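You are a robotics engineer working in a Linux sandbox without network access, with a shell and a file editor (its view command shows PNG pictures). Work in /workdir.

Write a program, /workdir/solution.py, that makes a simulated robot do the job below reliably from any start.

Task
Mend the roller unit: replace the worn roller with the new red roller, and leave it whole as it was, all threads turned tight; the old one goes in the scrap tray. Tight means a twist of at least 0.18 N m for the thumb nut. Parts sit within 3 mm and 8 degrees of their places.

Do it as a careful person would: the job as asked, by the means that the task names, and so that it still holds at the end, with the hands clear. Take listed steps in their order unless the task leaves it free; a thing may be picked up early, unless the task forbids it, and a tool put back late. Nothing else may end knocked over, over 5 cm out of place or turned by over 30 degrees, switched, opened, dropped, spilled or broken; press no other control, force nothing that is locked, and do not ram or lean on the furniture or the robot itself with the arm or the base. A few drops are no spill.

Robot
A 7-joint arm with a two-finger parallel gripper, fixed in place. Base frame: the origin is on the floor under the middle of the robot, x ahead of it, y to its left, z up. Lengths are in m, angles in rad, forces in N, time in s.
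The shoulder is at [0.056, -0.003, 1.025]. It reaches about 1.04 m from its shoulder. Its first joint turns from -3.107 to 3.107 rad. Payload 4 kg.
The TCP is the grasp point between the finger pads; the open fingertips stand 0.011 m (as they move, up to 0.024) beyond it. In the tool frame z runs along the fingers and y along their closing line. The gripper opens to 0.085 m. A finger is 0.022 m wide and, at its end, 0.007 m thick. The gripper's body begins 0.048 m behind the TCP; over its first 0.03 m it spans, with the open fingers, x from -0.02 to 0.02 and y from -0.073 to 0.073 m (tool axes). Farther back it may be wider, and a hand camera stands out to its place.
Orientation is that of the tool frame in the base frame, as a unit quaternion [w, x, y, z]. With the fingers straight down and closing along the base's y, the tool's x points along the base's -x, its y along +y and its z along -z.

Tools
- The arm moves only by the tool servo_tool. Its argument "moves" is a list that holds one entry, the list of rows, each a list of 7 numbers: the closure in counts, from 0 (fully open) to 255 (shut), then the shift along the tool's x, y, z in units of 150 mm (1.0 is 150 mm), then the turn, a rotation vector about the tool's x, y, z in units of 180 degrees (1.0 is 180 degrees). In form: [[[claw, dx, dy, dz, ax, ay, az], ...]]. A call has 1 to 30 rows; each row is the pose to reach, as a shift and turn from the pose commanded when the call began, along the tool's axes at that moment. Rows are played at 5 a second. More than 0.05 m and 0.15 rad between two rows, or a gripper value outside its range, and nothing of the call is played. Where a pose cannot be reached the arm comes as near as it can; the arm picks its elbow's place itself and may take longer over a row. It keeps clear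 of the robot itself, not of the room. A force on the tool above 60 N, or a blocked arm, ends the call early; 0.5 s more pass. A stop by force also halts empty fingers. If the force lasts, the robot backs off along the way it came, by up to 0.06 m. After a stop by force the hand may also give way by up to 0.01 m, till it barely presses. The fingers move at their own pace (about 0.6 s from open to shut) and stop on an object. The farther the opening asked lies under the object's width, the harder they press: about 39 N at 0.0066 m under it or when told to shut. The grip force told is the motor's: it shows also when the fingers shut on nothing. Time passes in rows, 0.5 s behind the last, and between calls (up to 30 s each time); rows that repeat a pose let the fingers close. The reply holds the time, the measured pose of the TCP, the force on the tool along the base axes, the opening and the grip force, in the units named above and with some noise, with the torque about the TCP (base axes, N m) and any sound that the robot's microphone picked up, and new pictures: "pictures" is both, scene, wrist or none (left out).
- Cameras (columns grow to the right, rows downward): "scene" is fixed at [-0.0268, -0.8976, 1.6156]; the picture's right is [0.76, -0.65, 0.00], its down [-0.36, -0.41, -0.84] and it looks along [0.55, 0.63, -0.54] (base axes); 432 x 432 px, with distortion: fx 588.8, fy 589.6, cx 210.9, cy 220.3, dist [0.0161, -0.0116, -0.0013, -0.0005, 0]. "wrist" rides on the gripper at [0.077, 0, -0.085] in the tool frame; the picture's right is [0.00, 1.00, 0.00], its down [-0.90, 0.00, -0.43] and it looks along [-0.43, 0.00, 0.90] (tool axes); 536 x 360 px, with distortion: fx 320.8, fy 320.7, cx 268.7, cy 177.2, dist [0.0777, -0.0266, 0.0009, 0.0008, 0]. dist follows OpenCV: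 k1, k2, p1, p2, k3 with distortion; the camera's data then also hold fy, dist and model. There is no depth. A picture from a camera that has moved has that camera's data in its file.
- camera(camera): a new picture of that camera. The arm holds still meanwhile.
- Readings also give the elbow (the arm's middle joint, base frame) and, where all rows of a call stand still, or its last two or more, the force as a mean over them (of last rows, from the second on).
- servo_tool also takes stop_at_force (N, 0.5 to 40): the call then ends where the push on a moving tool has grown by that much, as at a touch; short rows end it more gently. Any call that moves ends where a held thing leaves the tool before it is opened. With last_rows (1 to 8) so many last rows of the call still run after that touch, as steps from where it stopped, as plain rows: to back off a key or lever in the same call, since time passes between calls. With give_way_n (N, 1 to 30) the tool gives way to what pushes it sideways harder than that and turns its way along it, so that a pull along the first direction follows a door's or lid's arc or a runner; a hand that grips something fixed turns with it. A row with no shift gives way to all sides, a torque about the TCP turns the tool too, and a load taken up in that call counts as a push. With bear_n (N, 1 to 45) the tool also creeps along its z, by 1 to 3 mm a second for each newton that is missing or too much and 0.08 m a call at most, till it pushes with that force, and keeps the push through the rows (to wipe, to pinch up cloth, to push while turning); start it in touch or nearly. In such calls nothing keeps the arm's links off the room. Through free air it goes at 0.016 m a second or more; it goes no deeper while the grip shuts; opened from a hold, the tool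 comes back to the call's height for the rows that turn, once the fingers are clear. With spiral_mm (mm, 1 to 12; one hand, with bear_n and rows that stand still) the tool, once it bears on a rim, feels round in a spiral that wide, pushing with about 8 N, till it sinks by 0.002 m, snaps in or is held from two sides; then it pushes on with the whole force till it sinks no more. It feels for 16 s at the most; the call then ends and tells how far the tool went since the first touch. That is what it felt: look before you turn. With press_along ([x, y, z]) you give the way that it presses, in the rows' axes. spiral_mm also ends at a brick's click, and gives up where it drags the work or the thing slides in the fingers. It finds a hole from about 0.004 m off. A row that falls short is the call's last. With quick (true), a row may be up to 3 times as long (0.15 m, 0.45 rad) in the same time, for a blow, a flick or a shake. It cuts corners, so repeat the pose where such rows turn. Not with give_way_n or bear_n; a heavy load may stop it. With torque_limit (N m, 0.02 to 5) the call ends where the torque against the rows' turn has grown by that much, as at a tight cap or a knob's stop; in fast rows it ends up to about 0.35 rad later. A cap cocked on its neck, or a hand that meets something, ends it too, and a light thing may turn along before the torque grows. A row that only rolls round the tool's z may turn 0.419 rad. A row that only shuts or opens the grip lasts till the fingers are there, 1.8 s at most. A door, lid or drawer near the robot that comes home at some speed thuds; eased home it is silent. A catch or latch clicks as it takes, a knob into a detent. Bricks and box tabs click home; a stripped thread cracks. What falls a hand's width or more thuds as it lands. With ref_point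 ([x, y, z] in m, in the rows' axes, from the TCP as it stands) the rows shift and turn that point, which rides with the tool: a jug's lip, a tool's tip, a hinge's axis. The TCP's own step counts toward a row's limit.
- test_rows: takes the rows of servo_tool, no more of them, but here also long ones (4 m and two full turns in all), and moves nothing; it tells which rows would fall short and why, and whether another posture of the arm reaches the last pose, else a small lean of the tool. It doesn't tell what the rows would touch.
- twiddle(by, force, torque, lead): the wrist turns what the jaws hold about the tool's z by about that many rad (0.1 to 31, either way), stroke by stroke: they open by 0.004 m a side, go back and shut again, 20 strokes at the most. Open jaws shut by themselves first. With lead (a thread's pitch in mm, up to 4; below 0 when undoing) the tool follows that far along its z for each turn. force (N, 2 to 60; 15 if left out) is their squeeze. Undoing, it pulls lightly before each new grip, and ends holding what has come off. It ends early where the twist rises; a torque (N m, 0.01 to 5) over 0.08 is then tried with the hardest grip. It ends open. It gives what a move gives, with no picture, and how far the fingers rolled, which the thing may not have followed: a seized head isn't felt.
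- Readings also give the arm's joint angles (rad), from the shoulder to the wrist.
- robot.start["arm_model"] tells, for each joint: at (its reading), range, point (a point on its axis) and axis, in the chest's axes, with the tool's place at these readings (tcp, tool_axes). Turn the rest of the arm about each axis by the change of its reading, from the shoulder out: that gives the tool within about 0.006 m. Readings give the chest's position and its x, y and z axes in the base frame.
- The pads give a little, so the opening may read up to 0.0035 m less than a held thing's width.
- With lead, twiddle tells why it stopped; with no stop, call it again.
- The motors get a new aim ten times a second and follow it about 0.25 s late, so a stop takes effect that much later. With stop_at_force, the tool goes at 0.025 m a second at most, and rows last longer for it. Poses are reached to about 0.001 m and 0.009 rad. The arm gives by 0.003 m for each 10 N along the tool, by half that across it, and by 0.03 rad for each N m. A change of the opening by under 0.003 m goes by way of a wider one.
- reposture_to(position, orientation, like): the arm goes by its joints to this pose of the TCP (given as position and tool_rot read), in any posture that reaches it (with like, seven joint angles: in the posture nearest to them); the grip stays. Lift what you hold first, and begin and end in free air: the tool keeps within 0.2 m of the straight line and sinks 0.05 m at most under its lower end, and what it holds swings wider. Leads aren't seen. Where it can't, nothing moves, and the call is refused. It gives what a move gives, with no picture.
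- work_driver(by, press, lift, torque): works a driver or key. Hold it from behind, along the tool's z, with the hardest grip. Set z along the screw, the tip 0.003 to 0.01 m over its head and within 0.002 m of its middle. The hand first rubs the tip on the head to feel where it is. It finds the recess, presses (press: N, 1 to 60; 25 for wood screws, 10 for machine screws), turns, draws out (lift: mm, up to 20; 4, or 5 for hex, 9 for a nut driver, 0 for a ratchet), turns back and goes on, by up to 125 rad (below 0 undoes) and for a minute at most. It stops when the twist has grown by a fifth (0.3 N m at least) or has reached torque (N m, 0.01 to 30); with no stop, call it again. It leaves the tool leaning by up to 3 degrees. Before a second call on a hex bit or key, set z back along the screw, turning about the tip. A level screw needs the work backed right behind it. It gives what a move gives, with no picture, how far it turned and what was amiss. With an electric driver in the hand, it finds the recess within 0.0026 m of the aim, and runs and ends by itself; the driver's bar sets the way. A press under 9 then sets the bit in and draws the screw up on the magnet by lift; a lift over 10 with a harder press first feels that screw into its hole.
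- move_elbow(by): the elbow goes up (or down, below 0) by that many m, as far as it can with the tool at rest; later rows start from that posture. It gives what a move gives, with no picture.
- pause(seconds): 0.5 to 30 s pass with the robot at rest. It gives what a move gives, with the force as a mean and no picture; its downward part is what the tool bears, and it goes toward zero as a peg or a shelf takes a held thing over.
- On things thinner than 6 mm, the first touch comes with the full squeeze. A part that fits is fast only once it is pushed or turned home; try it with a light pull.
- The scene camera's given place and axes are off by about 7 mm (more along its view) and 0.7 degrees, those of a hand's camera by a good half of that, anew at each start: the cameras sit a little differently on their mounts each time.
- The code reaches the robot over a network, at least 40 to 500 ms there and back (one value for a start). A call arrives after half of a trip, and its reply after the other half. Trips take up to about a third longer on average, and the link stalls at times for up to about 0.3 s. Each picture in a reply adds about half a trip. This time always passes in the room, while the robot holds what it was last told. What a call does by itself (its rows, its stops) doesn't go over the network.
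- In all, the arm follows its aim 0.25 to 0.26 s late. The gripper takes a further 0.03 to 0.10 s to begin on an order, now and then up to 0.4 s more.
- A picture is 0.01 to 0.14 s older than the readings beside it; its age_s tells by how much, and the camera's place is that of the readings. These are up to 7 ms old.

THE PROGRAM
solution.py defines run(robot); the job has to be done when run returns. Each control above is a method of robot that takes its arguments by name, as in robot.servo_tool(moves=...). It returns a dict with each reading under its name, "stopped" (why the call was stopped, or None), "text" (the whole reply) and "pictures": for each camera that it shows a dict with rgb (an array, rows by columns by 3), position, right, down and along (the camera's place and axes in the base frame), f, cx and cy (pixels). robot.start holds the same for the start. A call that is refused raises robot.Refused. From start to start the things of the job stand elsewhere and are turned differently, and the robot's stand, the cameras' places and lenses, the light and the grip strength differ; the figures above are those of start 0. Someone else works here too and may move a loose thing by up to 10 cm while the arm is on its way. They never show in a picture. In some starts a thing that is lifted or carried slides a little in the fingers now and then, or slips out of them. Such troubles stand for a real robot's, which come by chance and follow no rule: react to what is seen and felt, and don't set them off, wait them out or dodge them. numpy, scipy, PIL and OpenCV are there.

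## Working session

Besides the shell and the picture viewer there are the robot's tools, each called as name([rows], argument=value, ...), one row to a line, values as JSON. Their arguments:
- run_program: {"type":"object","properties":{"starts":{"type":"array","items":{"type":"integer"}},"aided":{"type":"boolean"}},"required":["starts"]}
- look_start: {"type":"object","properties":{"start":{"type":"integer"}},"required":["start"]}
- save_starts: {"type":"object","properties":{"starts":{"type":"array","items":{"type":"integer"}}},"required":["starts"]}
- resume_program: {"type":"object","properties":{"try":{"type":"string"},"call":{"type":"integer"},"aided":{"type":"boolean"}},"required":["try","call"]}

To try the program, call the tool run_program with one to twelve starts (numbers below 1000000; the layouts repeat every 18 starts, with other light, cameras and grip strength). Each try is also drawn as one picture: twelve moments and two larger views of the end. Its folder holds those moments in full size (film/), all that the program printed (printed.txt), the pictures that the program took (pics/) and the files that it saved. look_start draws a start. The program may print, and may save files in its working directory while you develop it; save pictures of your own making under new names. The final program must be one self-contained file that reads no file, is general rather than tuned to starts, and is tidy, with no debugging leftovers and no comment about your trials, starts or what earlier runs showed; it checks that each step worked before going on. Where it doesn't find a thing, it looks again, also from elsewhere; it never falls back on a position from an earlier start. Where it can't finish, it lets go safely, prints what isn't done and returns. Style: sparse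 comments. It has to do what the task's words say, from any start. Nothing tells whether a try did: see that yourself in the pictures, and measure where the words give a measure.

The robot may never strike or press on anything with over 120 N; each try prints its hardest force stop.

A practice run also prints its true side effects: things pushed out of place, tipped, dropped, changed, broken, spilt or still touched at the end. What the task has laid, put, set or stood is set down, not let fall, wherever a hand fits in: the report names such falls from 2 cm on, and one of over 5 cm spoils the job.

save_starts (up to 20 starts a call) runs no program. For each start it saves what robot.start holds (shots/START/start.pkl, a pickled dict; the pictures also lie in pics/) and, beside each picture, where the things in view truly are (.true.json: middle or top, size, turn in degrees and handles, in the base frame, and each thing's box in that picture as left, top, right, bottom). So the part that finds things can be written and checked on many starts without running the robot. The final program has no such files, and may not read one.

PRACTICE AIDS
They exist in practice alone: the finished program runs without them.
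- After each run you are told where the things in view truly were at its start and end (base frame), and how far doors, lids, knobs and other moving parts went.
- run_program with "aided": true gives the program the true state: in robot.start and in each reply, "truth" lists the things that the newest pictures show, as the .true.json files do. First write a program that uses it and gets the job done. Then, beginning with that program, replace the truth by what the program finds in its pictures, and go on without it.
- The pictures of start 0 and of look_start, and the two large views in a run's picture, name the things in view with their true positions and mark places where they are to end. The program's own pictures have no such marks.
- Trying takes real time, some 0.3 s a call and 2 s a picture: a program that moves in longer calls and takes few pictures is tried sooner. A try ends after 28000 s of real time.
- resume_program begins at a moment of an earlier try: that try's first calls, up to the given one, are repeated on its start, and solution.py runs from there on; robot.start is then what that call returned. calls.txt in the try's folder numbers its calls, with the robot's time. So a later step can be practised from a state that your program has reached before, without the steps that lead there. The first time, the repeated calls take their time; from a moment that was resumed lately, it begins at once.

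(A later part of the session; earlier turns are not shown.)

```bash
cd /workdir; wc -l dev/src/*.py; cat dev/build.sh; cat dev/src/0_head.py dev/src/1_view.py
```

```text
  164 dev/src/0_head.py
  189 dev/src/1_view.py
  383 dev/src/2_parts.py
  150 dev/src/3_arm.py
   59 dev/src/4_bench.py
  805 dev/src/5_job.py
 1750 total
#!/bin/bash
cd /workdir; cat dev/src/*.py "$@" > solution.py; python3 -c "import ast;ast.parse(open('/workdir/solution.py').read())" && wc -l solution.py
"""Replace the worn roller of the roller unit.

The unit is stripped onto the bench and built up again in the leaflet's order.
Parts are found by fitting their outlines to pictures of the hand camera, whose
mounting error is measured on the unit itself.
"""
from dataclasses import dataclass, replace
from functools import cache, cached_property
from itertools import product
from typing import Callable

import cv2
import numpy as np
from scipy.optimize import least_squares
from scipy.spatial.transform import Rotation

PI = np.pi
UP = np.array([0.0, 0.0, 1.0])


class Trouble(Exception):
    """The job cannot go on."""


class Mishap(Trouble):
    """A step went wrong and may be tried again."""


class Slip(Mishap):
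    """The held part has left the fingers."""


# ---------------------------------------------------------------- geometry

def vec(*values):
    return np.array(values, float)


def norm(v):
    return np.linalg.norm(v, axis=-1)


def turn(rotvec):
    return cv2.Rodrigues(np.asarray(rotvec, float))[0]


def spin(angle):
    return turn(UP * angle)


def rotvec_of(matrix):
    return Rotation.from_matrix(matrix).as_rotvec()


def wrap(angle, period=2 * PI):
    return (angle + period / 2) % period - period / 2


def lattice(radius, step):
    """Level offsets within a radius, the nearest first."""
    ticks = step * np.arange(-int(radius / step), int(radius / step) + 1)
    points = np.stack(np.meshgrid(ticks, ticks, [0.0]), -1).reshape(-1, 3)
    points = points[norm(points) <= radius]
    return points[np.argsort(norm(points), kind="stable")]


@dataclass
class Pose:
    p: np.ndarray
    R: np.ndarray

    def out(self, local):
        return np.asarray(local) @ self.R.T + self.p

    def into(self, world):
        return (np.asarray(world) - self.p) @ self.R

    def __mul__(self, other):
        return Pose(self.out(other.p), self.R @ other.R)

    def inverse(self):
        return Pose(-self.p @ self.R, self.R.T)

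    def shifted(self, shift):
        return Pose(self.p + shift, self.R)

    def way_to(self, other, step):
        """Poses up to the other one, at most this angle apart."""
        angles = rotvec_of(self.R.T @ other.R)
        shares = np.linspace(0, 1, 2 + int(norm(angles) / step))[1:]
        return [Pose(self.p + k * (other.p - self.p), self.R @ turn(k * angles)) for k in shares]

    @property
    def heading(self):
        return float(np.arctan2(self.R[1, 0], self.R[0, 0]))


class Box:
    def __init__(self, frame, low, high):
        low, high = vec(*low), vec(*high)
        self.pose, self.half = Pose(frame.out((low + high) / 2), frame.R), np.abs(high - low) / 2
        self.top = self.pose.p[2] + np.abs(frame.R[2]) @ self.half

    def distance(self, points):
        d = np.abs(self.pose.into(points)) - self.half
        return norm(np.maximum(d, 0)) + np.minimum(d.max(-1), 0)

    def plan_distance(self, points):
        return self.distance(points + (self.pose.p[2] - points[..., 2:]) * UP)

    def hides(self, eye, points):
        a = self.pose.into(eye)
        d = self.pose.into(points) - a + 1e-12
        t0, t1 = (-self.half - a) / d, (self.half - a) / d
        enter, leave = np.minimum(t0, t1).max(-1), np.maximum(t0, t1).min(-1)
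        return (enter < leave) & (leave > 0) & (enter < 1 - 0.002 / norm(d))

    def points(self, step):
        ticks = [np.linspace(-h, h, 2 + int(2 * h / step)) for h in self.half]
        return self.pose.out(np.stack(np.meshgrid(*ticks), -1).reshape(-1, 3))


def block(half_x, half_y, height, x=0.0, y=0.0):
    return (x - half_x, y - half_y, 0.0), (x + half_x, y + half_y, height)


# ---------------------------------------------------------------- the hand

WIDEST = 0.0855
ORIGIN = Pose(np.zeros(3), np.eye(3))


def tool_axes(yaw, pitch=0.0):
    """Fingers down. At yaw 0 they close along y; pitch lifts the camera's side."""
    return spin(yaw) @ turn([0, pitch, 0]) @ np.diag([-1.0, 1.0, -1.0])


def yaw_of(axes):
    return float(np.arctan2(-axes[0, 1], axes[1, 1]))


def fingertip(gap):
    """How far the fingertips stand beyond the TCP."""
    return float(np.interp(gap, [0, 0.016, 0.032, 0.045, 0.057, 0.07, 0.085],
                           [0.024, 0.0242, 0.0233, 0.0218, 0.0198, 0.0165, 0.011]))


@cache
def hand_points(gap):
    """Points that fill the fingers, gripper, wrist and camera, in the tool frame."""
    h, tip = gap / 2, fingertip(gap)
    # z, inner y, outer y, half thickness
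    sections = np.array([(-0.25, 0, 0.047, 0.047), (-0.1, 0, 0.066, 0.04),
                         (-0.063, 0, 0.064 + h / 5, 0.038), (-0.048, 0, 0.05 + h / 1.8, 0.02),
                         (tip - 0.047, h, h + 0.031, 0.02), (tip - 0.037, h, h + 0.017, 0.011),
                         (tip - 0.008, h, h + 0.012, 0.011), (tip, h, h + 0.0075, 0.011)])
    points = [Box(ORIGIN, (0.04, -0.045, -0.11), (0.1, 0.045, -0.07)).points(0.02)]
    for z in np.r_[-0.25:-0.1:0.03, sections[1:, 0], tip - vec(0.004, 0.015, 0.025, 0.054)]:
        inner, outer, thick = (np.interp(z, sections[:, 0], column) for column in sections.T[1:])
        x, y = np.linspace(-thick, thick, 3 + int(thick / 0.005)), np.linspace(inner, outer, 3 + int(thick / 0.007))
        points.append(np.stack(np.meshgrid(x, np.r_[y, -y], z), -1).reshape(-1, 3))
    return np.vstack(points)


# ---------------------------------------------------------------- pictures

DIRECTIONS = np.arange(12) * PI / 12


def sample(image, uv):
    flat = np.ascontiguousarray(uv, np.float32).reshape(-1, 2)
    padded = np.zeros((len(flat) // 4096 + 1) * 8192, np.float32).reshape(-1, 2)
    padded[:len(flat)] = flat
    values = cv2.remap(image, padded.reshape(-1, 4096, 2), None, cv2.INTER_LINEAR)
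    return values.reshape(len(padded), -1)[:len(flat)].reshape(uv.shape[:-1] + image.shape[2:])


def camera_pose(picture):
    u, _, vt = np.linalg.svd(np.array([picture[k] for k in ("right", "down", "along")], float).T)
    return Pose(vec(*picture["position"]), u @ vt)


class View:
    """A picture of the hand camera; eye is that camera's pose in the tool frame."""

    def __init__(self, picture, tool, gap, eye):
        rgb = picture["rgb"].astype(np.float32)
        self.focal = vec(picture["f"], picture.get("fy", picture["f"]))
        self.centre = vec(picture["cx"], picture["cy"])
        self.dist = vec(*picture.get("dist", np.zeros(5)))
        self.cam = self.given = tool * eye
        tone = cv2.GaussianBlur(np.sqrt(rgb + 4) * 16, (0, 0), 0.7)
        self.gx = cv2.Scharr(tone, cv2.CV_32F, 1, 0) / 32
        self.gy = cv2.Scharr(tone, cv2.CV_32F, 0, 1) / 32
        xx, yy, xy = (self.gx ** 2).mean(2), (self.gy ** 2).mean(2), (self.gx * self.gy).mean(2)
        self.grain = max(0.8, 3 * float(np.sqrt(np.percentile(xx + yy, 35))))
        self.slant = np.dstack([xx - yy, 2 * xy]) / (xx + yy + self.grain ** 2)[..., None]
        fingers = self.finger_mask(rgb.shape[:2], tool, gap)
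        self.open = np.pad(1 - fingers[3:-3, 3:-3], 3).astype(np.float32)
        self.colour = self.classify(rgb, fingers > 0)

    def finger_mask(self, shape, tool, gap):
        mask, half, tip = np.zeros(shape, np.uint8), gap / 2, fingertip(gap)
        links = ((0.0115, 0.008, 0.0), (0.009, 0.016, 0.006), (0.016, 0.03, 0.04), (0.02, 0.045, 0.055))
        for side, (thick, outer, back) in product((-1, 1), links):
            link = Box(tool, (-thick, side * half, -0.06), (thick, side * (half + outer), tip - back))
            cv2.fillConvexPoly(mask, cv2.convexHull(self.project(link.points(0.01)).round().astype(np.int32)), 1)
        return mask

    def classify(self, rgb, fingers):
        tone = np.log(cv2.GaussianBlur(rgb, (0, 0), 1.0) + 6)
        # The fingers are a neutral grey: they give the white balance.
        tone -= np.median(tone[fingers] - tone[fingers][:, 1:2], axis=0)
        r, g, b = tone.transpose(2, 0, 1)
        green = (g - r > 0.07) & (g - b > 0.04) & (g - (r + b) / 2 > 0.08)
        level = np.median(g[green] if green.any() else g)
        masks = {"bench": green & (g > level - 0.75),
                 "yellow": (g - b > 0.6) & (r - g > 0) & (r - g < 0.45) & (r > level - 0.35),
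                 "red": (r - g > 0.65) & (g - b < 0.33),
                 "blue": (b - r > 0.45) & (b - g > 0.15),
                 "brown": (r - g > 0.2) & (r - g < 0.65) & (g - b > 0.12) & (g - b < 0.55)}
        masks["grey"] = ~(masks["bench"] | masks["yellow"] | masks["red"] | masks["blue"])
        masks["black"] = masks["grey"] & (g < level - 0.1)
        return {name: mask * self.open for name, mask in masks.items()}

    def correct(self, mount):
        self.cam = self.given * Pose(mount[:3], turn(mount[3:]))

    def project(self, points):
        c = self.cam.into(points)
        depth = np.maximum(c[..., 2], 1e-3)
        x, y = np.clip(c[..., 0] / depth, -1.3, 1.3), np.clip(c[..., 1] / depth, -1.0, 1.0)
        k1, k2, p1, p2, k3 = self.dist
        r2 = x * x + y * y
        k = 1 + r2 * (k1 + r2 * (k2 + r2 * k3))
        return np.stack([x * k + 2 * p1 * x * y + p2 * (r2 + 2 * x * x),
                         y * k + p1 * (r2 + 2 * y * y) + 2 * p2 * x * y], -1) * self.focal + self.centre

    def sees(self, points, blockers=()):
        seen = sample(self.open, self.project(points)) > 0.9
        for blocker in blockers:
            seen &= ~blocker.hides(self.cam.p, points)
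        return seen

    def share(self, colour, points):
        """How much of the points (last axis but one) has the colour; little if few are in view."""
        uv = self.project(points)
        seen = np.maximum(sample(self.open, uv).mean(-1), 0.5)
        return sample(self.colour[colour], uv).mean(-1) / seen

    def normals(self, points, tangents):
        uv = self.project(points)
        t = self.project(points + tangents * 1e-4) - uv
        t /= norm(t)[..., None] + 1e-12
        return uv, np.stack([-t[..., 1], t[..., 0]], -1)

    def agreement(self, uv, n):
        """Per point, near 1 where the picture has an edge with this normal."""
        s = sample(self.slant, uv)
        return s[..., 0] * (n[..., 0] ** 2 - n[..., 1] ** 2) + s[..., 1] * 2 * n[..., 0] * n[..., 1]

    @cached_property
    def edge_distances(self):
        """How far each pixel is from an edge, for each of twelve directions of its normal, one below the other."""
        angle, faint = np.arctan2(self.slant[..., 1], self.slant[..., 0]) / 2, norm(self.slant) * self.open < 0.6
        return np.vstack([cv2.distanceTransform(np.uint8(faint | (np.abs(wrap(angle - a, PI)) > 0.2)), cv2.DIST_L2, 3)
                          for a in DIRECTIONS])

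    def nearness(self, points, tangents, blur):
        """Like share, but of the points that lie within about so many pixels of an edge in their direction."""
        uv, n = self.normals(points, tangents)
        seen = sample(self.open, uv)
        uv[..., 1] += len(self.open) * (np.round(np.arctan2(n[..., 1], n[..., 0]) * 12 / PI) % 12)
        near = seen / (1 + (sample(self.edge_distances, uv) / blur) ** 2)
        return near.mean(-1) / np.maximum(seen.mean(-1), 0.7)

    def find_edges(self, uv, n, reach):
        """The nearest clear edge across each outline point: pixel, normal, weight."""
        steps = np.arange(-reach - 0.5, reach + 0.6, 0.25)
        grid = uv[:, None] + steps[None, :, None] * n[:, None]
        gx, gy, nx, ny = sample(self.gx, grid), sample(self.gy, grid), n[:, None, 0:1], n[:, None, 1:2]
        across = ((gx * nx + gy * ny) ** 2).mean(-1)
        along = ((gy * nx - gx * ny) ** 2).mean(-1)
        strength = np.sqrt(across)
        inner = strength[:, 1:-1]
        peak = (inner >= strength[:, :-2]) & (inner > strength[:, 2:]) & (across > 3 * along)[:, 1:-1]
        clear = inner / (inner + 2 * self.grain)
        merit = peak * (inner > 0.7 * self.grain) * clear * np.exp(-0.5 * (steps[1:-1] / reach) ** 2)
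        row, best = np.arange(len(uv)), merit.argmax(1) + 1
        a, b, c = (strength[row, best + k] for k in (-1, 0, 1))
        shift = steps[best] + 0.25 * np.clip((a - c) / (2 * (a - 2 * b + c) - 1e-9), -0.5, 0.5)
        return uv + shift[:, None] * n, n, (merit.max(1) > 0) * clear[row, best - 1]

    def trace(self, outline, pose, blockers=()):
        """The outline's visible points in the part's frame, with their pixels and normals."""
        edges = outline(pose.into(self.cam.p))
        edges = edges[self.sees(pose.out(edges[:, :3]), blockers)]
        return edges[:, :3], *self.normals(pose.out(edges[:, :3]), edges[:, 3:] @ pose.R.T)

    def support(self, outline, pose, blockers=(), all_round=False):
        """How much of the outline shows. All round, its weakest direction counts: a straight edge won't do."""
        points, uv, n = self.trace(outline, pose, blockers)
        agreement = self.agreement(uv, n)
        mean = float(agreement.sum()) / max(len(points), 50)
        if not all_round:
            return mean
        weights = (n @ [np.cos(DIRECTIONS), np.sin(DIRECTIONS)]) ** 6
        return min(mean, float(((agreement @ weights + 1.5 * mean) / (weights.sum(0) + 3)).min()))

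    def align(self, outline, pose, shifts, turns=(0.0,), blockers=()):
        """The best support among these shifts and turns about the vertical, and its pose."""
        best = (0.0, pose)
        for angle in turns:
            turned = Pose(pose.p, spin(angle) @ pose.R)
            points, _, n = self.trace(outline, turned, blockers)
            if len(points) >= 30:
                some = np.linspace(0, len(points) - 1, min(len(points), 120)).astype(int)
                scores = self.agreement(self.project(turned.out(points[some]) + shifts[:, None]), n[some]).mean(1)
                if scores.max() > best[0]:
                    best = (float(scores.max()), turned.shifted(shifts[scores.argmax()]))
        return best


def fit(views, outline, pose, freedom, axes=np.eye(3), blockers=(), reaches=(3, 2, 1.5), mount=None):
    """Move a pose onto the pictures' edges, along and about the axes as far as freedom allows.

    A correction of the camera's mount, if given, is refined in place along with it."""
    spread = np.r_[freedom, [0.004] * 3 + [0.01] * 3 if mount is not None else []]

    def moved(x):
        d = x * spread
        if mount is not None:
            mount[:] = d[6:]
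            for view in views:
                view.correct(mount)
        return Pose(pose.p + axes @ d[:3], turn(axes @ d[3:6]) @ pose.R)

    def misfit(x, found, scale):
        now, errors = moved(x), [x]
        for view, points, pixels, normals, weight in found:
            off = ((view.project(now.out(points)) - pixels) * normals).sum(1) / scale
            errors.append(weight * np.sign(off) * np.sqrt(np.log1p(off ** 2)))
        return np.concatenate(errors)

    x = np.r_[np.zeros(6), mount / spread[6:] if mount is not None else []]
    for reach in reaches:
        now = moved(x)
        traces = [(view, *view.trace(outline, now, blockers)) for view in views]
        found = [(view, points, *view.find_edges(uv, n, reach)) for view, points, uv, n in traces if len(points)]
        x = least_squares(misfit, x, args=(found, reach / 4), max_nfev=20).x
    return moved(x)
```

```bash
cd /workdir; cat dev/src/2_parts.py
```

```text
# ---------------------------------------------------------------- the parts
# An outline gives the edges that an eye sees, as rows of point and tangent. It is
# in the part's frame: origin in the middle of the foot, x along the length.

def circle(radius, z, x=0.0, y=0.0):
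    a = np.linspace(0, 2 * PI, max(12, int(2 * PI * radius / 0.0012)), endpoint=False)
    c, s = np.cos(a), np.sin(a)
    return np.c_[x + radius * c, y + radius * s, z + 0 * a, -s, c, 0 * a]


def line(a, b, step=0.003):
    a, b = vec(*a), vec(*b)
    n = max(2, int(norm(b - a) / step))
    return np.c_[a + np.outer((np.arange(n) + 0.5) / n, b - a), np.tile((b - a) / norm(b - a), (n, 1))]


def silhouette(corners, eye):
    """The edges of a box at which a face that the eye sees meets one that it does not."""
    corners, edges = np.array(corners), []
    facing = np.array([eye < corners[0], eye > corners[1]])
    for axis, i, j in product(np.flatnonzero(corners[1] - corners[0] > 0.008), (0, 1), (0, 1)):
        u, v = (axis + 1) % 3, (axis + 2) % 3
        if facing[i, u] != facing[j, v]:
            ends = corners.copy()
            ends[:, u], ends[:, v] = corners[i, u], corners[j, v]
            edges.append(line(*ends, 0.0015 if axis else 0.003))
    return np.vstack(edges)


def unhidden(edges, blocks, eye):
    edges = np.vstack(edges)
    return edges[~np.any([Box(ORIGIN, *corners).hides(eye, edges[:, :3]) for corners in blocks], axis=0)]


def tube(radius, rings, low, high, eye):
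    edges = []
    for z, facing in ((high, eye[2] > high), (low, eye[2] < low)):
        rim = circle(radius, z)
        edges += [rim, *(circle(r, z) for r in rings)] if facing else [rim[rim[:, :2] @ eye[:2] > radius ** 2]]
    distance = norm(eye[:2])
    if distance > 1.5 * radius:
        for side in (-1, 1):
            a = np.arctan2(eye[1], eye[0]) + side * np.arccos(radius / distance)
            x, y = radius * np.cos(a), radius * np.sin(a)
            edges.append(line((x, y, low), (x, y, high), 0.0018))
    return np.vstack(edges)


def nut_outline(eye):
    if eye[2] > 0:
        return tube(0.0135, [0.0033], 0.005, 0.017, eye)
    return np.vstack([tube(0.0135, [], 0.005, 0.017, eye), circle(HUB, 0), circle(0.0033, 0)])


def sleeve_outline(eye):
    bevel = circle(0.0068, 0.014)
    facing = (bevel[:, :2] @ eye[:2] > 0) & (eye[2] > 0.05)
    return np.vstack([tube(0.008, [0.0033], 0.0012, 0.0133, eye), bevel[facing]])


def collar_outline(eye):
    return tube(0.009, [0.0047], 0.0012, 0.0083, eye)


def roller_outline(eye):
    return tube(0.0158, [0.0075, 0.0046], 0, 0.05, eye)


def guard_outline(eye):
    flange, handle = GUARD.blocks
    edges = [silhouette(flange, eye), *(circle(0.0036, 0.004 * (eye[2] > 0), x) for x in STUDS)]
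    if eye[2] > 1.5 * abs(eye[1]):
        # From above, only the bevelled ends of the handle stand out from the flange.
        ends = [(x, 0.02) for side in (-1, 1) for x in side * (vec(0.0373, 0.0403) if side * eye[0] > 0.04 else vec(0.039))]
        edges += [line((x, -0.006, z), (x, 0.006, z), 0.0015) for x, z in ends]
    else:
        rim = silhouette(((-0.0395, -0.0075, 0.004), (0.0395, 0.0075, 0.0195)), eye)
        edges.append(rim[rim[:, 2] > 0.006])
    return unhidden(edges, [flange, block(0.036, 0.006, 0.018)], eye)


def plate_outline(eye):
    flange, face = silhouette(PLATE.blocks[0], eye), 0.005 * (eye[2] > 0)
    lips = [line((-0.05, y, 0.0165), (0.05, y, 0.0165)) for y in (-0.028, 0.028)]
    holes = [circle(0.0046, face, x) for x in SHAFTS] + [circle(0.0036, face, x) for x in STUDS]
    return unhidden([flange[(np.abs(flange[:, 0]) > 0.06) | (eye[2] < 0)], *lips, *holes], PLATE.blocks, eye)


def guard_crest(eye):
    return silhouette(((-0.039, -0.006, 0.0195), (0.039, 0.006, 0.0195)), eye)


def plate_crest(eye):
    return np.vstack([line((-0.05, y, 0.0165), (0.05, y, 0.0165)) for y in (-0.025, 0.025)])


def tray_outline(eye):
    rim = silhouette(((-0.07, -0.055, 0.038), (0.07, 0.055, 0.038)), eye)
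    return rim[(np.abs(rim[:, 0]) < 0.06) | (np.abs(rim[:, 1]) < 0.045)]


def unit_outline(eye):
    """The whole unit: guard, tops of the nuts, and the washers of the base."""
    guard = silhouette(((-0.102, -0.017, 0.105), (0.102, 0.017, 0.109)), eye)
    nuts = [circle(r, 0.126, x) for r, x in product((0.0135, 0.0032), STUDS)]
    washers = [circle(0.0077, 0.007, x, y) for x, y in product((-0.118, 0.118), (-0.026, 0.026))]
    return np.vstack([guard[np.abs(guard[:, 0]) < 0.068], *nuts, unhidden(washers, [block(0.105, 0.031, 0.126)], eye)])


@dataclass(eq=False)
class Part:
    name: str
    colour: str
    outline: Callable
    size: tuple             # half length, half width, height
    middle: float           # height of the middle of its bulk
    width: float = 0.0      # where it is gripped
    tips: float = 0.0       # fingertips above its foot when it is gripped
    seat: float = 0.0       # its foot above the bench when it is fitted
    station: float = 0.0    # its place along the unit
    berth: tuple = ()       # where it best waits, in the unit's frame
    blocks: tuple = ()
    crest: Callable = None  # the outline of what tells its top from its underside
    pose: Pose = None
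    lost: bool = False

    @property
    def round(self):
        return self.size[0] == self.size[1]

    @property
    def is_nut(self):
        return self.outline is nut_outline

    @property
    def upright(self):
        return self.pose.R[2, 2] > 0.99

    def on_side(self, pose):
        _, y, z = np.abs(pose.R[2])
        return z < (0.7 if self.round else y)

    def boxes(self, pose):
        return [Box(pose, *corners) for corners in self.blocks or [block(*self.size)]]

    def points(self, pose):
        if self.round:
            ring = np.array([spin(a)[:, 0] for a in np.arange(16) * PI / 8] + [np.zeros(3)]) * self.size[0]
            return pose.out(np.vstack([ring + UP * z for z in np.linspace(0, self.size[2], 4)]))
        return np.vstack([box.points(0.01) for box in self.boxes(pose)])

    def underside(self, pose):
        return self.points(pose)[:, 2].min()

    def settled(self, pose, level):
        """The rest that it tips into from this pose."""
        x, y, z = pose.R[:, 2]
        heading, tip = pose.heading, 0 if z > 0 or (self.round and not self.is_nut) else PI
        if self.on_side(pose):
            heading, tip = np.arctan2(x, -y), PI / 2
        return self.rested(spin(heading) @ turn([tip, 0, 0]), pose.out(UP * self.middle), level)

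    def rested(self, axes, middle=np.zeros(3), level=0.0):
        pose = Pose(middle - axes[:, 2] * self.middle, axes)
        return pose.shifted(UP * (level - self.underside(pose)))

    def contour(self, margin):
        """Points around the level section through its middle, this far outside of it."""
        x, y = self.size[0] + margin, self.size[1] + margin
        if self.round:
            return circle(x, 0)[::2, :3]
        corners = [(x, y, 0), (-x, y, 0), (-x, -y, 0), (x, -y, 0)]
        return np.vstack([line(corners[k - 1], corners[k], 0.012)[:, :3] for k in range(4)])

    def rests(self):
        """The ways it can rest: its axes, and the height of its middle."""
        if not self.round:
            return [(np.eye(3), self.middle)]
        sides = np.arange(0, 2 * PI if self.is_nut else PI, PI / 16)
        rests = [(np.eye(3), self.middle)] + [(spin(a) @ turn([PI / 2, 0, 0]), self.size[0]) for a in sides]
        return rests + [(turn([PI, 0, 0]), self.size[2] - self.middle)] * self.is_nut


STUDS, STUD_TOP = (0.088, -0.088), 0.119
SHAFTS, SHAFT_TOP = (0.044, 0.0, -0.044), 0.094
THREAD_PITCH, THREAD_LENGTH = 0.001, 0.0065
BASE = block(0.129, 0.038, 0.007)
FRAME = [BASE, block(0.102, 0.028, 0.026),
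         *(block(0.007, 0.007, 0.013, x, y) for x, y in product((-0.118, 0.118), (-0.026, 0.026))),
         *(block(0.006, 0.006, 0.086, x) for x in STUDS), *(block(0.003, 0.003, STUD_TOP, x) for x in STUDS),
         *(block(0.004, 0.004, SHAFT_TOP, x) for x in SHAFTS)]
HUB = 0.008             # the radius of a thumb nut's hub
TRAY_FLOOR = 0.004

NUT = Part("thumb nut", "black", nut_outline, (0.0135, 0.0135, 0.017), 0.011, 0.027, 0.0045, 0.109)
SLEEVE = Part("spacer sleeve", "grey", sleeve_outline, (0.008, 0.008, 0.014), 0.007, 0.016, 0.0025, 0.091)
COLLAR = Part("thrust collar", "blue", collar_outline, (0.009, 0.009, 0.009), 0.0045, 0.018, 0.002, 0.076)
ROLLER = Part("red roller", "red", roller_outline, (0.016, 0.016, 0.05), 0.025, 0.032, 0.027, 0.026)
GUARD = Part("finger guard", "yellow", guard_outline, (0.102, 0.017, 0.02), 0.003, 0.016, 0.0065, 0.105,
             blocks=(block(0.102, 0.017, 0.004), block(0.04, 0.008, 0.02)), crest=guard_crest)
PLATE = Part("top plate", "grey", plate_outline, (0.102, 0.028, 0.017), 0.004, 0.056, 0.0025, 0.086,
             blocks=(block(0.102, 0.028, 0.005), *(block(0.05, 0.0015, 0.017, 0, y) for y in (-0.0265, 0.0265))),
             crest=plate_crest)
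TRAY = Part("scrap tray", "grey", tray_outline, (0.07, 0.055, 0.038), 0.019,
            blocks=(block(0.067, 0.052, TRAY_FLOOR), *(block(0.002, 0.055, 0.038, x) for x in (-0.068, 0.068)),
                    *(block(0.07, 0.002, 0.038, 0, y) for y in (-0.053, 0.053))))


@dataclass
class Grasp:
    pose: Pose
    width: float
    opening: float
    depth: float = 0.006    # from the fingertips back to where the part is pinched
    room: float = 0.0

    @classmethod
    def of(cls, part, pose, yaw, pitch=0.0, width=None, spare=0.014, higher=0.0, at=None):
        """The fingers close level. An upright part has its usual hold; at is another one, in its own frame."""
        width = width or part.width
        axes, slant = tool_axes(yaw, pitch), abs(np.sin(pitch))
        if at is None and pose.R[2, 2] > 0.99:
            ahead, depth = 0.0, 0.006
            pinch = pose.p + UP * (part.tips + higher + 0.011 * slant + depth * np.cos(pitch))
        else:
            pinch = pose.out(UP * part.middle if at is None else at)
            height = pinch[2] - part.underside(pose)
            if part.round and not part.on_side(pose):
                pinch[2] += part.size[2] / 2 - height
                height = part.size[2] / 2
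            ahead = -0.002 * np.sign(pitch)
            deepest = 0.014 if part.round else 0.009 + width / 2 * abs(pose.R[2, 1])
            depth = min(deepest, (height - 0.0015 - higher - (0.011 - abs(ahead)) * slant) / np.cos(pitch))
        return cls(Pose(pinch - axes @ vec(ahead, 0, fingertip(width) - depth), axes),
                   width, min(width + spare, WIDEST), depth)

    @property
    def pinch(self):
        return self.pose.out(UP * (fingertip(self.width) - self.depth))

    def moved(self, pinch, pitch):
        axes = tool_axes(yaw_of(self.pose.R), pitch)
        return replace(self, pose=Pose(pinch - axes[:, 2] * (fingertip(self.width) - self.depth), axes))

    def points(self):
        return self.pose.out(hand_points(round(self.opening, 3)))

    def is_like(self, other):
        return norm(self.pose.p - other.pose.p) < 0.01 and norm(rotvec_of(self.pose.R.T @ other.pose.R)) < 0.2


SLIDING = (0.003, 0.003, 1e-5, 1e-5, 1e-5, 0.1)


def evidence(view, part, pose, blockers=()):
    """Edge support for a part in this pose, less where its colour is missing. Loose parts come with blockers."""
    loose = part.round and len(blockers) > 0
    solids = [box for box in blockers if max(box.half[:2]) > 0.005]
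    if loose and any(box.distance(pose.out(UP * part.middle)) < 0.3 * min(part.size) for box in solids):
        return 0.0
    upright = pose.R[2, 2] > 0.9
    inside = part.contour(-0.003) + UP * (part.size[2] if part.round and upright else part.middle)
    score = min(1.0, float(view.share(part.colour, pose.out(inside))) / 0.4)
    if part.is_nut and abs(pose.R[2, 2]) > 0.9:
        top = Pose(pose.p + UP * part.size[2] * upright, np.eye(3))
        hub_shows = view.align(lambda eye: circle(HUB, 0), top, lattice(0.003, 0.0004))[0] > 0.48
        score *= 0.35 if hub_shows == upright else 1.0
    return score * view.support(part.outline, pose, blockers, all_round=loose)


def sightings(view, part, places, step, blockers=()):
    """Poses in which the picture shows a part resting at about one of the places, the likeliest first."""
    inside, outside, guesses = part.contour(-0.7 * min(step, 0.004)), part.contour(step), []
    for height in {height for _, height in part.rests()}:
        middles = places + UP * height
        middles = middles[view.share(part.colour, middles[:, None] + lattice(0.008, 0.004)) > 0.2]
        middles = middles[view.sees(middles, blockers)]
        if part.round:
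            middles = middles[view.share(part.colour, middles[:, None] + inside) > 0.3]
            guesses += [(0, middle, axes) for middle in middles for axes, h in part.rests() if h == height]
            continue
        for axes in map(spin, np.arange(0, PI, step / part.size[0])):
            merit = view.share(part.colour, middles[:, None] + inside @ axes.T)
            good = np.flatnonzero(merit > 0.6)
            merit = merit[good] - 0.6 * view.share(part.colour, middles[good, None] + outside @ axes.T)
            guesses += [(m, middles[k], axes) for m, k in zip(merit, good) if m > 0.5]
    if not part.round:
        guesses = sorted(guesses, key=lambda guess: -guess[0])[:24]
    pixel = (view.cam.p[2] - places[0, 2]) / view.focal[0] if guesses else 1.0
    shifts = lattice(step * (0.72 if part.round else 1.3), 1.5 * pixel)
    turns = (0.0,) if part.round else np.linspace(-0.5, 0.5, 5) * step / part.size[0]
    rough = [view.align(part.outline, Pose(middle - axes[:, 2] * part.middle, axes), shifts, turns)
             for _, middle, axes in guesses]
    found = []
    for score, pose in sorted(rough, key=lambda item: -item[0]):
        if score < 0.25 or len(found) == 8:
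            break
        if all(norm(pose.p - other.p) > 0.006 or pose.R[:, 2] @ other.R[:, 2] < 0.7 for _, other in found):
            pose = fit([view], part.outline, pose, SLIDING, blockers=blockers)
            found.append((evidence(view, part, pose, blockers), pose))
    return sorted(found, key=lambda item: -item[0])


def skeleton(part):
    """A few points of its outline and of its core, about the middle of the flange or of the round body."""
    x, y, z = part.size
    if part.round:
        rim = tube(x, [], part.middle - z, z - part.middle, vec(1, 0, 1))
        rim = rim[np.linspace(0, len(rim) - 1, 30).astype(int)]
        return rim, 0.7 * rim[::2, :3]
    rim = np.vstack([line((-x, s * y, 0), (x, s * y, 0), 0.028) for s in (-1, 1)]
                    + [line((s * x, -y, 0), (s * x, y, 0), 0.6 * y) for s in (-1, 1)])
    return rim, rim[:14, :3] * (1, 0.3, 0)


def facing(axes, sights):
    """For each axis, the rows of a frame that has it as z and leans towards the line of sight with its x."""
    axes = axes * np.sign((axes * sights).sum(1, keepdims=True))
    sides = np.cross(axes, sights)
    sides /= norm(sides)[:, None]
    return np.stack([np.cross(sides, axes), sides, axes], axis=1)


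def rough_frames(views, part, near, clearance):
    """A random search for the frames of the part's skeleton that best match the pictures."""
    rim, core = skeleton(part)

    def merit(states, blur=None):
        """A state is a position, with roll, slope and heading."""
        axes, middles = Rotation.from_euler("xyz", states[:, 3:]).as_matrix().transpose(0, 2, 1), states[:, None, :3]
        colour, edges = [], []
        for view in views:
            if part.round:
                axes = facing(axes[:, 2], view.cam.p - states[:, :3])
            colour.append(view.share(part.colour, middles + core @ axes))
            edges.append(view.nearness(middles + rim[:, :3] @ axes, rim[:, 3:] @ axes, blur) if blur else 1.0)
        score = np.minimum(np.mean(colour, axis=0), 0.7 if part.round else 1.0) * np.mean(edges, axis=0)
        return score * (1 + 60 * np.clip(clearance(middles + core @ axes).min(1), -0.01, 0) if blur else 1.0)

    random = np.random.default_rng(0)
    states = random.uniform(-1, 1, (120000, 6)) * (0.15, 0.15, 1, PI / 2, 0.9, PI / 2)
    states[:, 4] *= random.random(len(states)) ** 3
    states[:, 2] = np.abs(part.size[0] * np.sin(states[:, 4])) + part.middle + 0.135 * np.abs(states[:, 2]) ** 2.5
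    states[:, :3] += near
    states = states[np.argsort(-merit(states))[:20000]]
    stride = vec(0.0008, 0.0008, 0.0008, 0.03, 0.008, 0.008) * (vec(0.5, 0.5, 0.5, 1.5, 4, 4) if part.round else 1)
    for step, blur in enumerate(np.geomspace(8 if part.round else 12, 2, 14)):
        states = states[np.argsort(-merit(states, blur))[:max(60, int(500 * 0.75 ** step))]]
        steps = random.normal(0, blur, (len(states), 24, 6)) * stride * (random.random((len(states), 24, 6)) < 0.5)
        tries = np.concatenate([states[:, None], states[:, None] + steps], axis=1)
        states = tries[np.arange(len(tries)), merit(tries.reshape(-1, 6), blur).reshape(-1, 25).argmax(1)]
    frames = []
    for state in states[np.argsort(-merit(states, 2))]:
        frame = Pose(state[:3], Rotation.from_euler("xyz", state[3:]).as_matrix())
        if all(norm(frame.p - other.p) > 0.008 or abs(frame.R[:, 2] @ other.R[:, 2]) < 0.97 for other in frames):
            frames.append(frame)
    return frames[:5]


def tumbled(views, part, near, obstacles):
    """Evidence for a part in any attitude near this place on the bench, and its likeliest pose."""
    obstacles, found = [box for box in obstacles if box.plan_distance(near) < 0.3], []
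    freedom = (0.004, 0.004, 0.004, 0.15, *((0.15, 1e-5) if part.round else (0.04, 0.04)))

    def clearance(points):
        return np.min([points[..., 2] - near[2], *(box.distance(points) for box in obstacles)], axis=0)

    for frame in rough_frames(views, part, near, clearance):
        pair = [fit(views, part.outline, frame * Pose(-axes[:, 2] * part.middle, axes), freedom, frame.R, obstacles,
                    (5, 3, 2, 1.5)) for axes in (np.eye(3), turn([PI, 0, 0]))]
        up = max(pair, key=lambda pose: pose.R[2, 2])
        for pose in [up] if part.round and not part.is_nut else pair:
            score = np.mean([evidence(view, part, pose, obstacles) for view in views])
            if part.crest and up.R[2, 2] > 0.85:
                crest_shows = np.mean([view.support(part.crest, up, obstacles) for view in views]) > 0.7
                score *= 1.0 if crest_shows == (pose is up) else 0.8
            # It neither floats nor sinks into anything.
            amiss = max(abs(clearance(part.points(pose)).min()) - 0.003, 0)
            found.append((score * (1 - 30 * min(amiss, 0.01)), pose))
    score, pose = max(found, key=lambda item: item[0])
    # Of the poses that look alike, the one with y upwards; a round part then has a level x.
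    x, y, _ = pose.R[2]
    return score, Pose(pose.p, pose.R @ spin(np.arctan2(-x, y) if part.round else PI * (y < 0)))
```

```bash
cd /workdir; cat dev/src/3_arm.py dev/src/4_bench.py
```

```text
# ---------------------------------------------------------------- the arm

SHUT = 0.0
SWING = 1.9     # how far the wrist turns either way from its middle with the elbow at rest


class Arm:
    """Moves are paths of states: position, unwrapped yaw, and tilt from the vertical."""

    def __init__(self, robot):
        self.robot = robot
        model = robot.start["arm_model"]
        shoulder, elbow, wrist = np.array(model["point"])[1::2]
        self.shoulder = shoulder + robot.start["chest position"]
        self.upper_arm, self.forearm = norm(elbow - shoulder), norm(wrist - elbow)
        self.reach = self.upper_arm + self.forearm - 0.008
        self.hand_length = norm(wrist - model["tcp"])
        self.holding = 0.0
        self.read(robot.start)
        self.opening = self.gap
        self.eye = self.pose.inverse() * camera_pose(robot.start["pictures"]["wrist"])

    def read(self, reply):
        w, x, y, z = reply["tool_rot"]
        self.reply, self.gap = reply, reply["finger_gap"]
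        self.pose = self.aim = Pose(vec(*reply["position"]), Rotation.from_quat([x, y, z, w]).as_matrix())
        self.now = self.state(self.pose, reply["joint angles"][6])
        if self.holding and (self.gap < 0.4 * self.holding or "left the tool" in str(reply.get("stopped"))):
            self.holding = 0.0
            raise Slip("it slipped out of the fingers")
        return reply.get("stopped")

    def middle_yaw(self, position):
        x, y, _ = position - self.shoulder
        return PI + np.arctan2(y, x)

    def state(self, pose, wrist=0.0):
        near = self.middle_yaw(pose.p) + wrist
        yaw = near + wrap(yaw_of(pose.R) - near)
        return np.r_[pose.p, yaw, rotvec_of(tool_axes(yaw).T @ pose.R)]

    @staticmethod
    def pose_of(state):
        return Pose(state[:3], tool_axes(state[3]) @ turn(state[4:]))

    def wrist(self, pose):
        return pose.out(-UP * self.hand_length) - self.shoulder

    def reaches(self, pose, spare=0.0):
        """Whether the pose is within the joints' ranges with the elbow up, by this angle at least."""
        wrist = self.wrist(pose)
        span = norm(wrist)
        if not 0.26 + 0.2 * spare < span <= self.reach - 0.1 * spare or wrist[0] < 0.1:
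            return False
        across = vec(-wrist[1], wrist[0], 0) / norm(wrist[:2])
        droop = np.arccos((self.forearm ** 2 + span ** 2 - self.upper_arm ** 2) / (2 * self.forearm * span))
        forearm = turn(across * droop) @ wrist / span
        hinge = np.cross(forearm, pose.R[:, 2])
        hinge /= norm(hinge) + 1e-9
        angles = np.arccos(np.clip([hinge @ across, forearm @ pose.R[:, 2], -hinge @ pose.R[:, 1]], -1, 1))
        return bool((angles + spare < (1.4, 2.0, 2.75)).all())

    def works_at(self, pose, spare=0.0):
        return self.reaches(pose, spare) and self.reaches(pose.shifted(UP * 0.06), spare)

    def leaned(self, pose):
        """The pose, with the fingers pointing outwards as far as it takes to reach it."""
        axis = spin(self.middle_yaw(pose.p))[:, 1]
        for angle in np.arange(0, 0.8, 0.01):
            lean = Pose(pose.p, turn(axis * angle) @ pose.R)
            if norm(self.wrist(lean)) <= self.reach:
                break
        return lean

    def play(self, steps, **options):
        """Each step is a shift and a turn from the last aim."""
        claw = float(np.clip(255 * (1 - self.opening / WIDEST), 0, 255))
        rows = [[claw, *map(float, shift / 0.15), *map(float, angles / PI)] for shift, angles in steps]
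        aim = self.aim * Pose(steps[-1][0], turn(steps[-1][1]))
        stopped = self.read(self.robot.servo_tool(moves=[rows], **options))
        # The arm misses each aim a little differently, so the aim is followed rather than read.
        miss = aim.inverse() * self.pose
        if not stopped and "bear_n" not in options and norm(miss.p) < 0.003 and norm(rotvec_of(miss.R)) < 0.02:
            trust = 0.4 * np.any(steps)
            self.aim = aim * Pose(trust * miss.p, turn(trust * rotvec_of(miss.R)))
        return stopped

    def stay(self, count=1, **options):
        return self.play([(np.zeros(3), np.zeros(3))] * count, **options)

    def follow(self, states, step=0.025, **options):
        """Returns why the arm stopped early, if it did."""
        path = [self.pose]
        for a, b in zip([self.now, *states], states):
            count = np.ceil(max(1, norm(b[:3] - a[:3]) / step, norm(b[3:] - a[3:]) / 0.12))
            for state in np.linspace(a, b, int(count) + 1)[1:]:
                pose = self.leaned(self.pose_of(state))
                path += path[-1].way_to(pose, 0.125)
        for first in range(1, len(path), 24):
            poses = path[first:first + 24]
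            steps = [self.aim.inverse() * pose for pose in poses]
            stopped = self.play([(s.p, rotvec_of(s.R)) for s in steps], **options)
            if stopped:
                return stopped
            if norm(self.pose.p - poses[-1].p) > 0.012 or norm(rotvec_of(self.pose.R.T @ poses[-1].R)) > 0.03:
                raise Mishap("the arm falls short")
        return None

    def feel(self, goal, force, step=0.002):
        """Move till the goal or a touch; True at a touch."""
        return bool(self.follow([self.state(goal, self.now[3] - self.middle_yaw(goal.p))], step, stop_at_force=force))

    def rise(self, height):
        self.feel(self.pose.shifted(UP * height), 20, 0.005)

    def settle(self, goal):
        for _ in range(3):
            if norm(self.pose.p - goal.p) < 0.0008 and norm(rotvec_of(self.pose.R.T @ goal.R)) < 0.008:
                return
            if self.follow([self.state(goal)], 0.01):
                raise Mishap("the hand met something")

    def fingers(self, opening):
        self.holding = 0.0
        if opening != self.opening:
            self.opening = opening
            self.stay(2)

    def roll(self, yaw, opening, rise=0.0, **options):
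        """Set the fingers, then turn them to this yaw about their own axis."""
        shares = np.linspace(0, 1, 2 + int(abs(yaw - self.now[3]) / 0.41))[int(opening == self.opening):]
        self.opening = opening
        return self.play([(-UP * rise * k, UP * (self.now[3] - yaw) * k) for k in shares], **options)

    def look(self):
        self.stay(pictures="wrist")
        return View(self.reply["pictures"]["wrist"], self.pose, self.gap, self.eye)

    def unfold(self, position):
        """Take up the working posture: elbow up, with the wrist free to turn either way."""
        x, y, z, w = Rotation.from_matrix(tool_axes(PI / 2)).as_quat()
        self.read(self.robot.reposture_to(position=list(position), orientation=[float(q) for q in (w, x, y, z)],
                                          like=[0.0, 0.3, 0.0, 1.3, 0.0, 1.5, -1.57]))

    def twiddle(self, **options):
        stopped = self.read(self.robot.twiddle(**options))
        self.opening = self.gap
        return stopped


# ---------------------------------------------------------------- the bench

class Bench:
    """What stands where. Ground never seen as bare bench counts as a steep, high obstacle."""

    CELL = 0.004

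    def __init__(self, level):
        self.level = level
        self.unit = None
        self.parts = []
        self.fixed = []
        self.cells = np.stack(np.meshgrid(np.arange(0.1, 1.2, self.CELL), np.arange(-0.8, 0.8, self.CELL), [0.0],
                                          indexing="ij"), -1)[:, :, 0]
        self.inland = np.full(self.cells.shape[:2], -1.0, np.float32)

    def chart(self, views):
        points = self.cells + UP * self.level
        bare = np.max([sample(view.colour["bench"], view.project(points)) for view in views], axis=0) > 0.9
        for box in self.obstacles():
            bare |= box.plan_distance(points) < 0.025
        bare = cv2.medianBlur(bare.astype(np.uint8), 5)
        self.inland = self.CELL * (cv2.distanceTransform(1 - bare, cv2.DIST_L2, 5)
                                   - cv2.distanceTransform(bare, cv2.DIST_L2, 5))

    def bare_around(self, points):
        """How far the known bench reaches around each point; below 0 off it."""
        return -sample(self.inland, (points[..., 1::-1] - self.cells[0, 0, 1::-1]) / self.CELL)

    def obstacles(self, without=None):
        placed = [part for part in self.parts if part is not without and part.pose and not part.lost]
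        return self.fixed + [box for part in placed for box in part.boxes(part.pose)]

    def headroom(self, points, margin, obstacles):
        """The least height of the points above whatever stands within the margin of them."""
        ground = self.level + np.clip(4 * (margin - self.bare_around(points)), 0, 0.29)
        for box in obstacles:
            near = (points[..., 2] < box.top + 0.05) & (norm((points - box.pose.p)[..., :2]) < norm(box.half) + margin)
            near[near] = box.plan_distance(points[near]) < margin
            ground[near] = np.maximum(ground[near], box.top)
        return (points[..., 2] - ground).min(-1)

    def places(self, part, near, radius, step):
        """Where the part could rest: on the bench, or on any broad flat top."""
        obstacles = self.obstacles(part)
        grid = lattice(radius, step) + vec(near[0], near[1], self.level)
        places = [grid[self.bare_around(grid) > -0.01]]
        for box in obstacles:
            if part.round and box.half[0] > 0.05 and box.half[1] > 0.015:
                places.append(grid[box.plan_distance(grid) < 0] + UP * (box.top - self.level))
        places = np.vstack(places)
        for box in obstacles:
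            places = places[box.distance(places + UP * 0.003) > 0.002]
        return places

    def seat(self, part):
        return self.unit * Pose(vec(part.station, 0, part.seat), np.eye(3))
```

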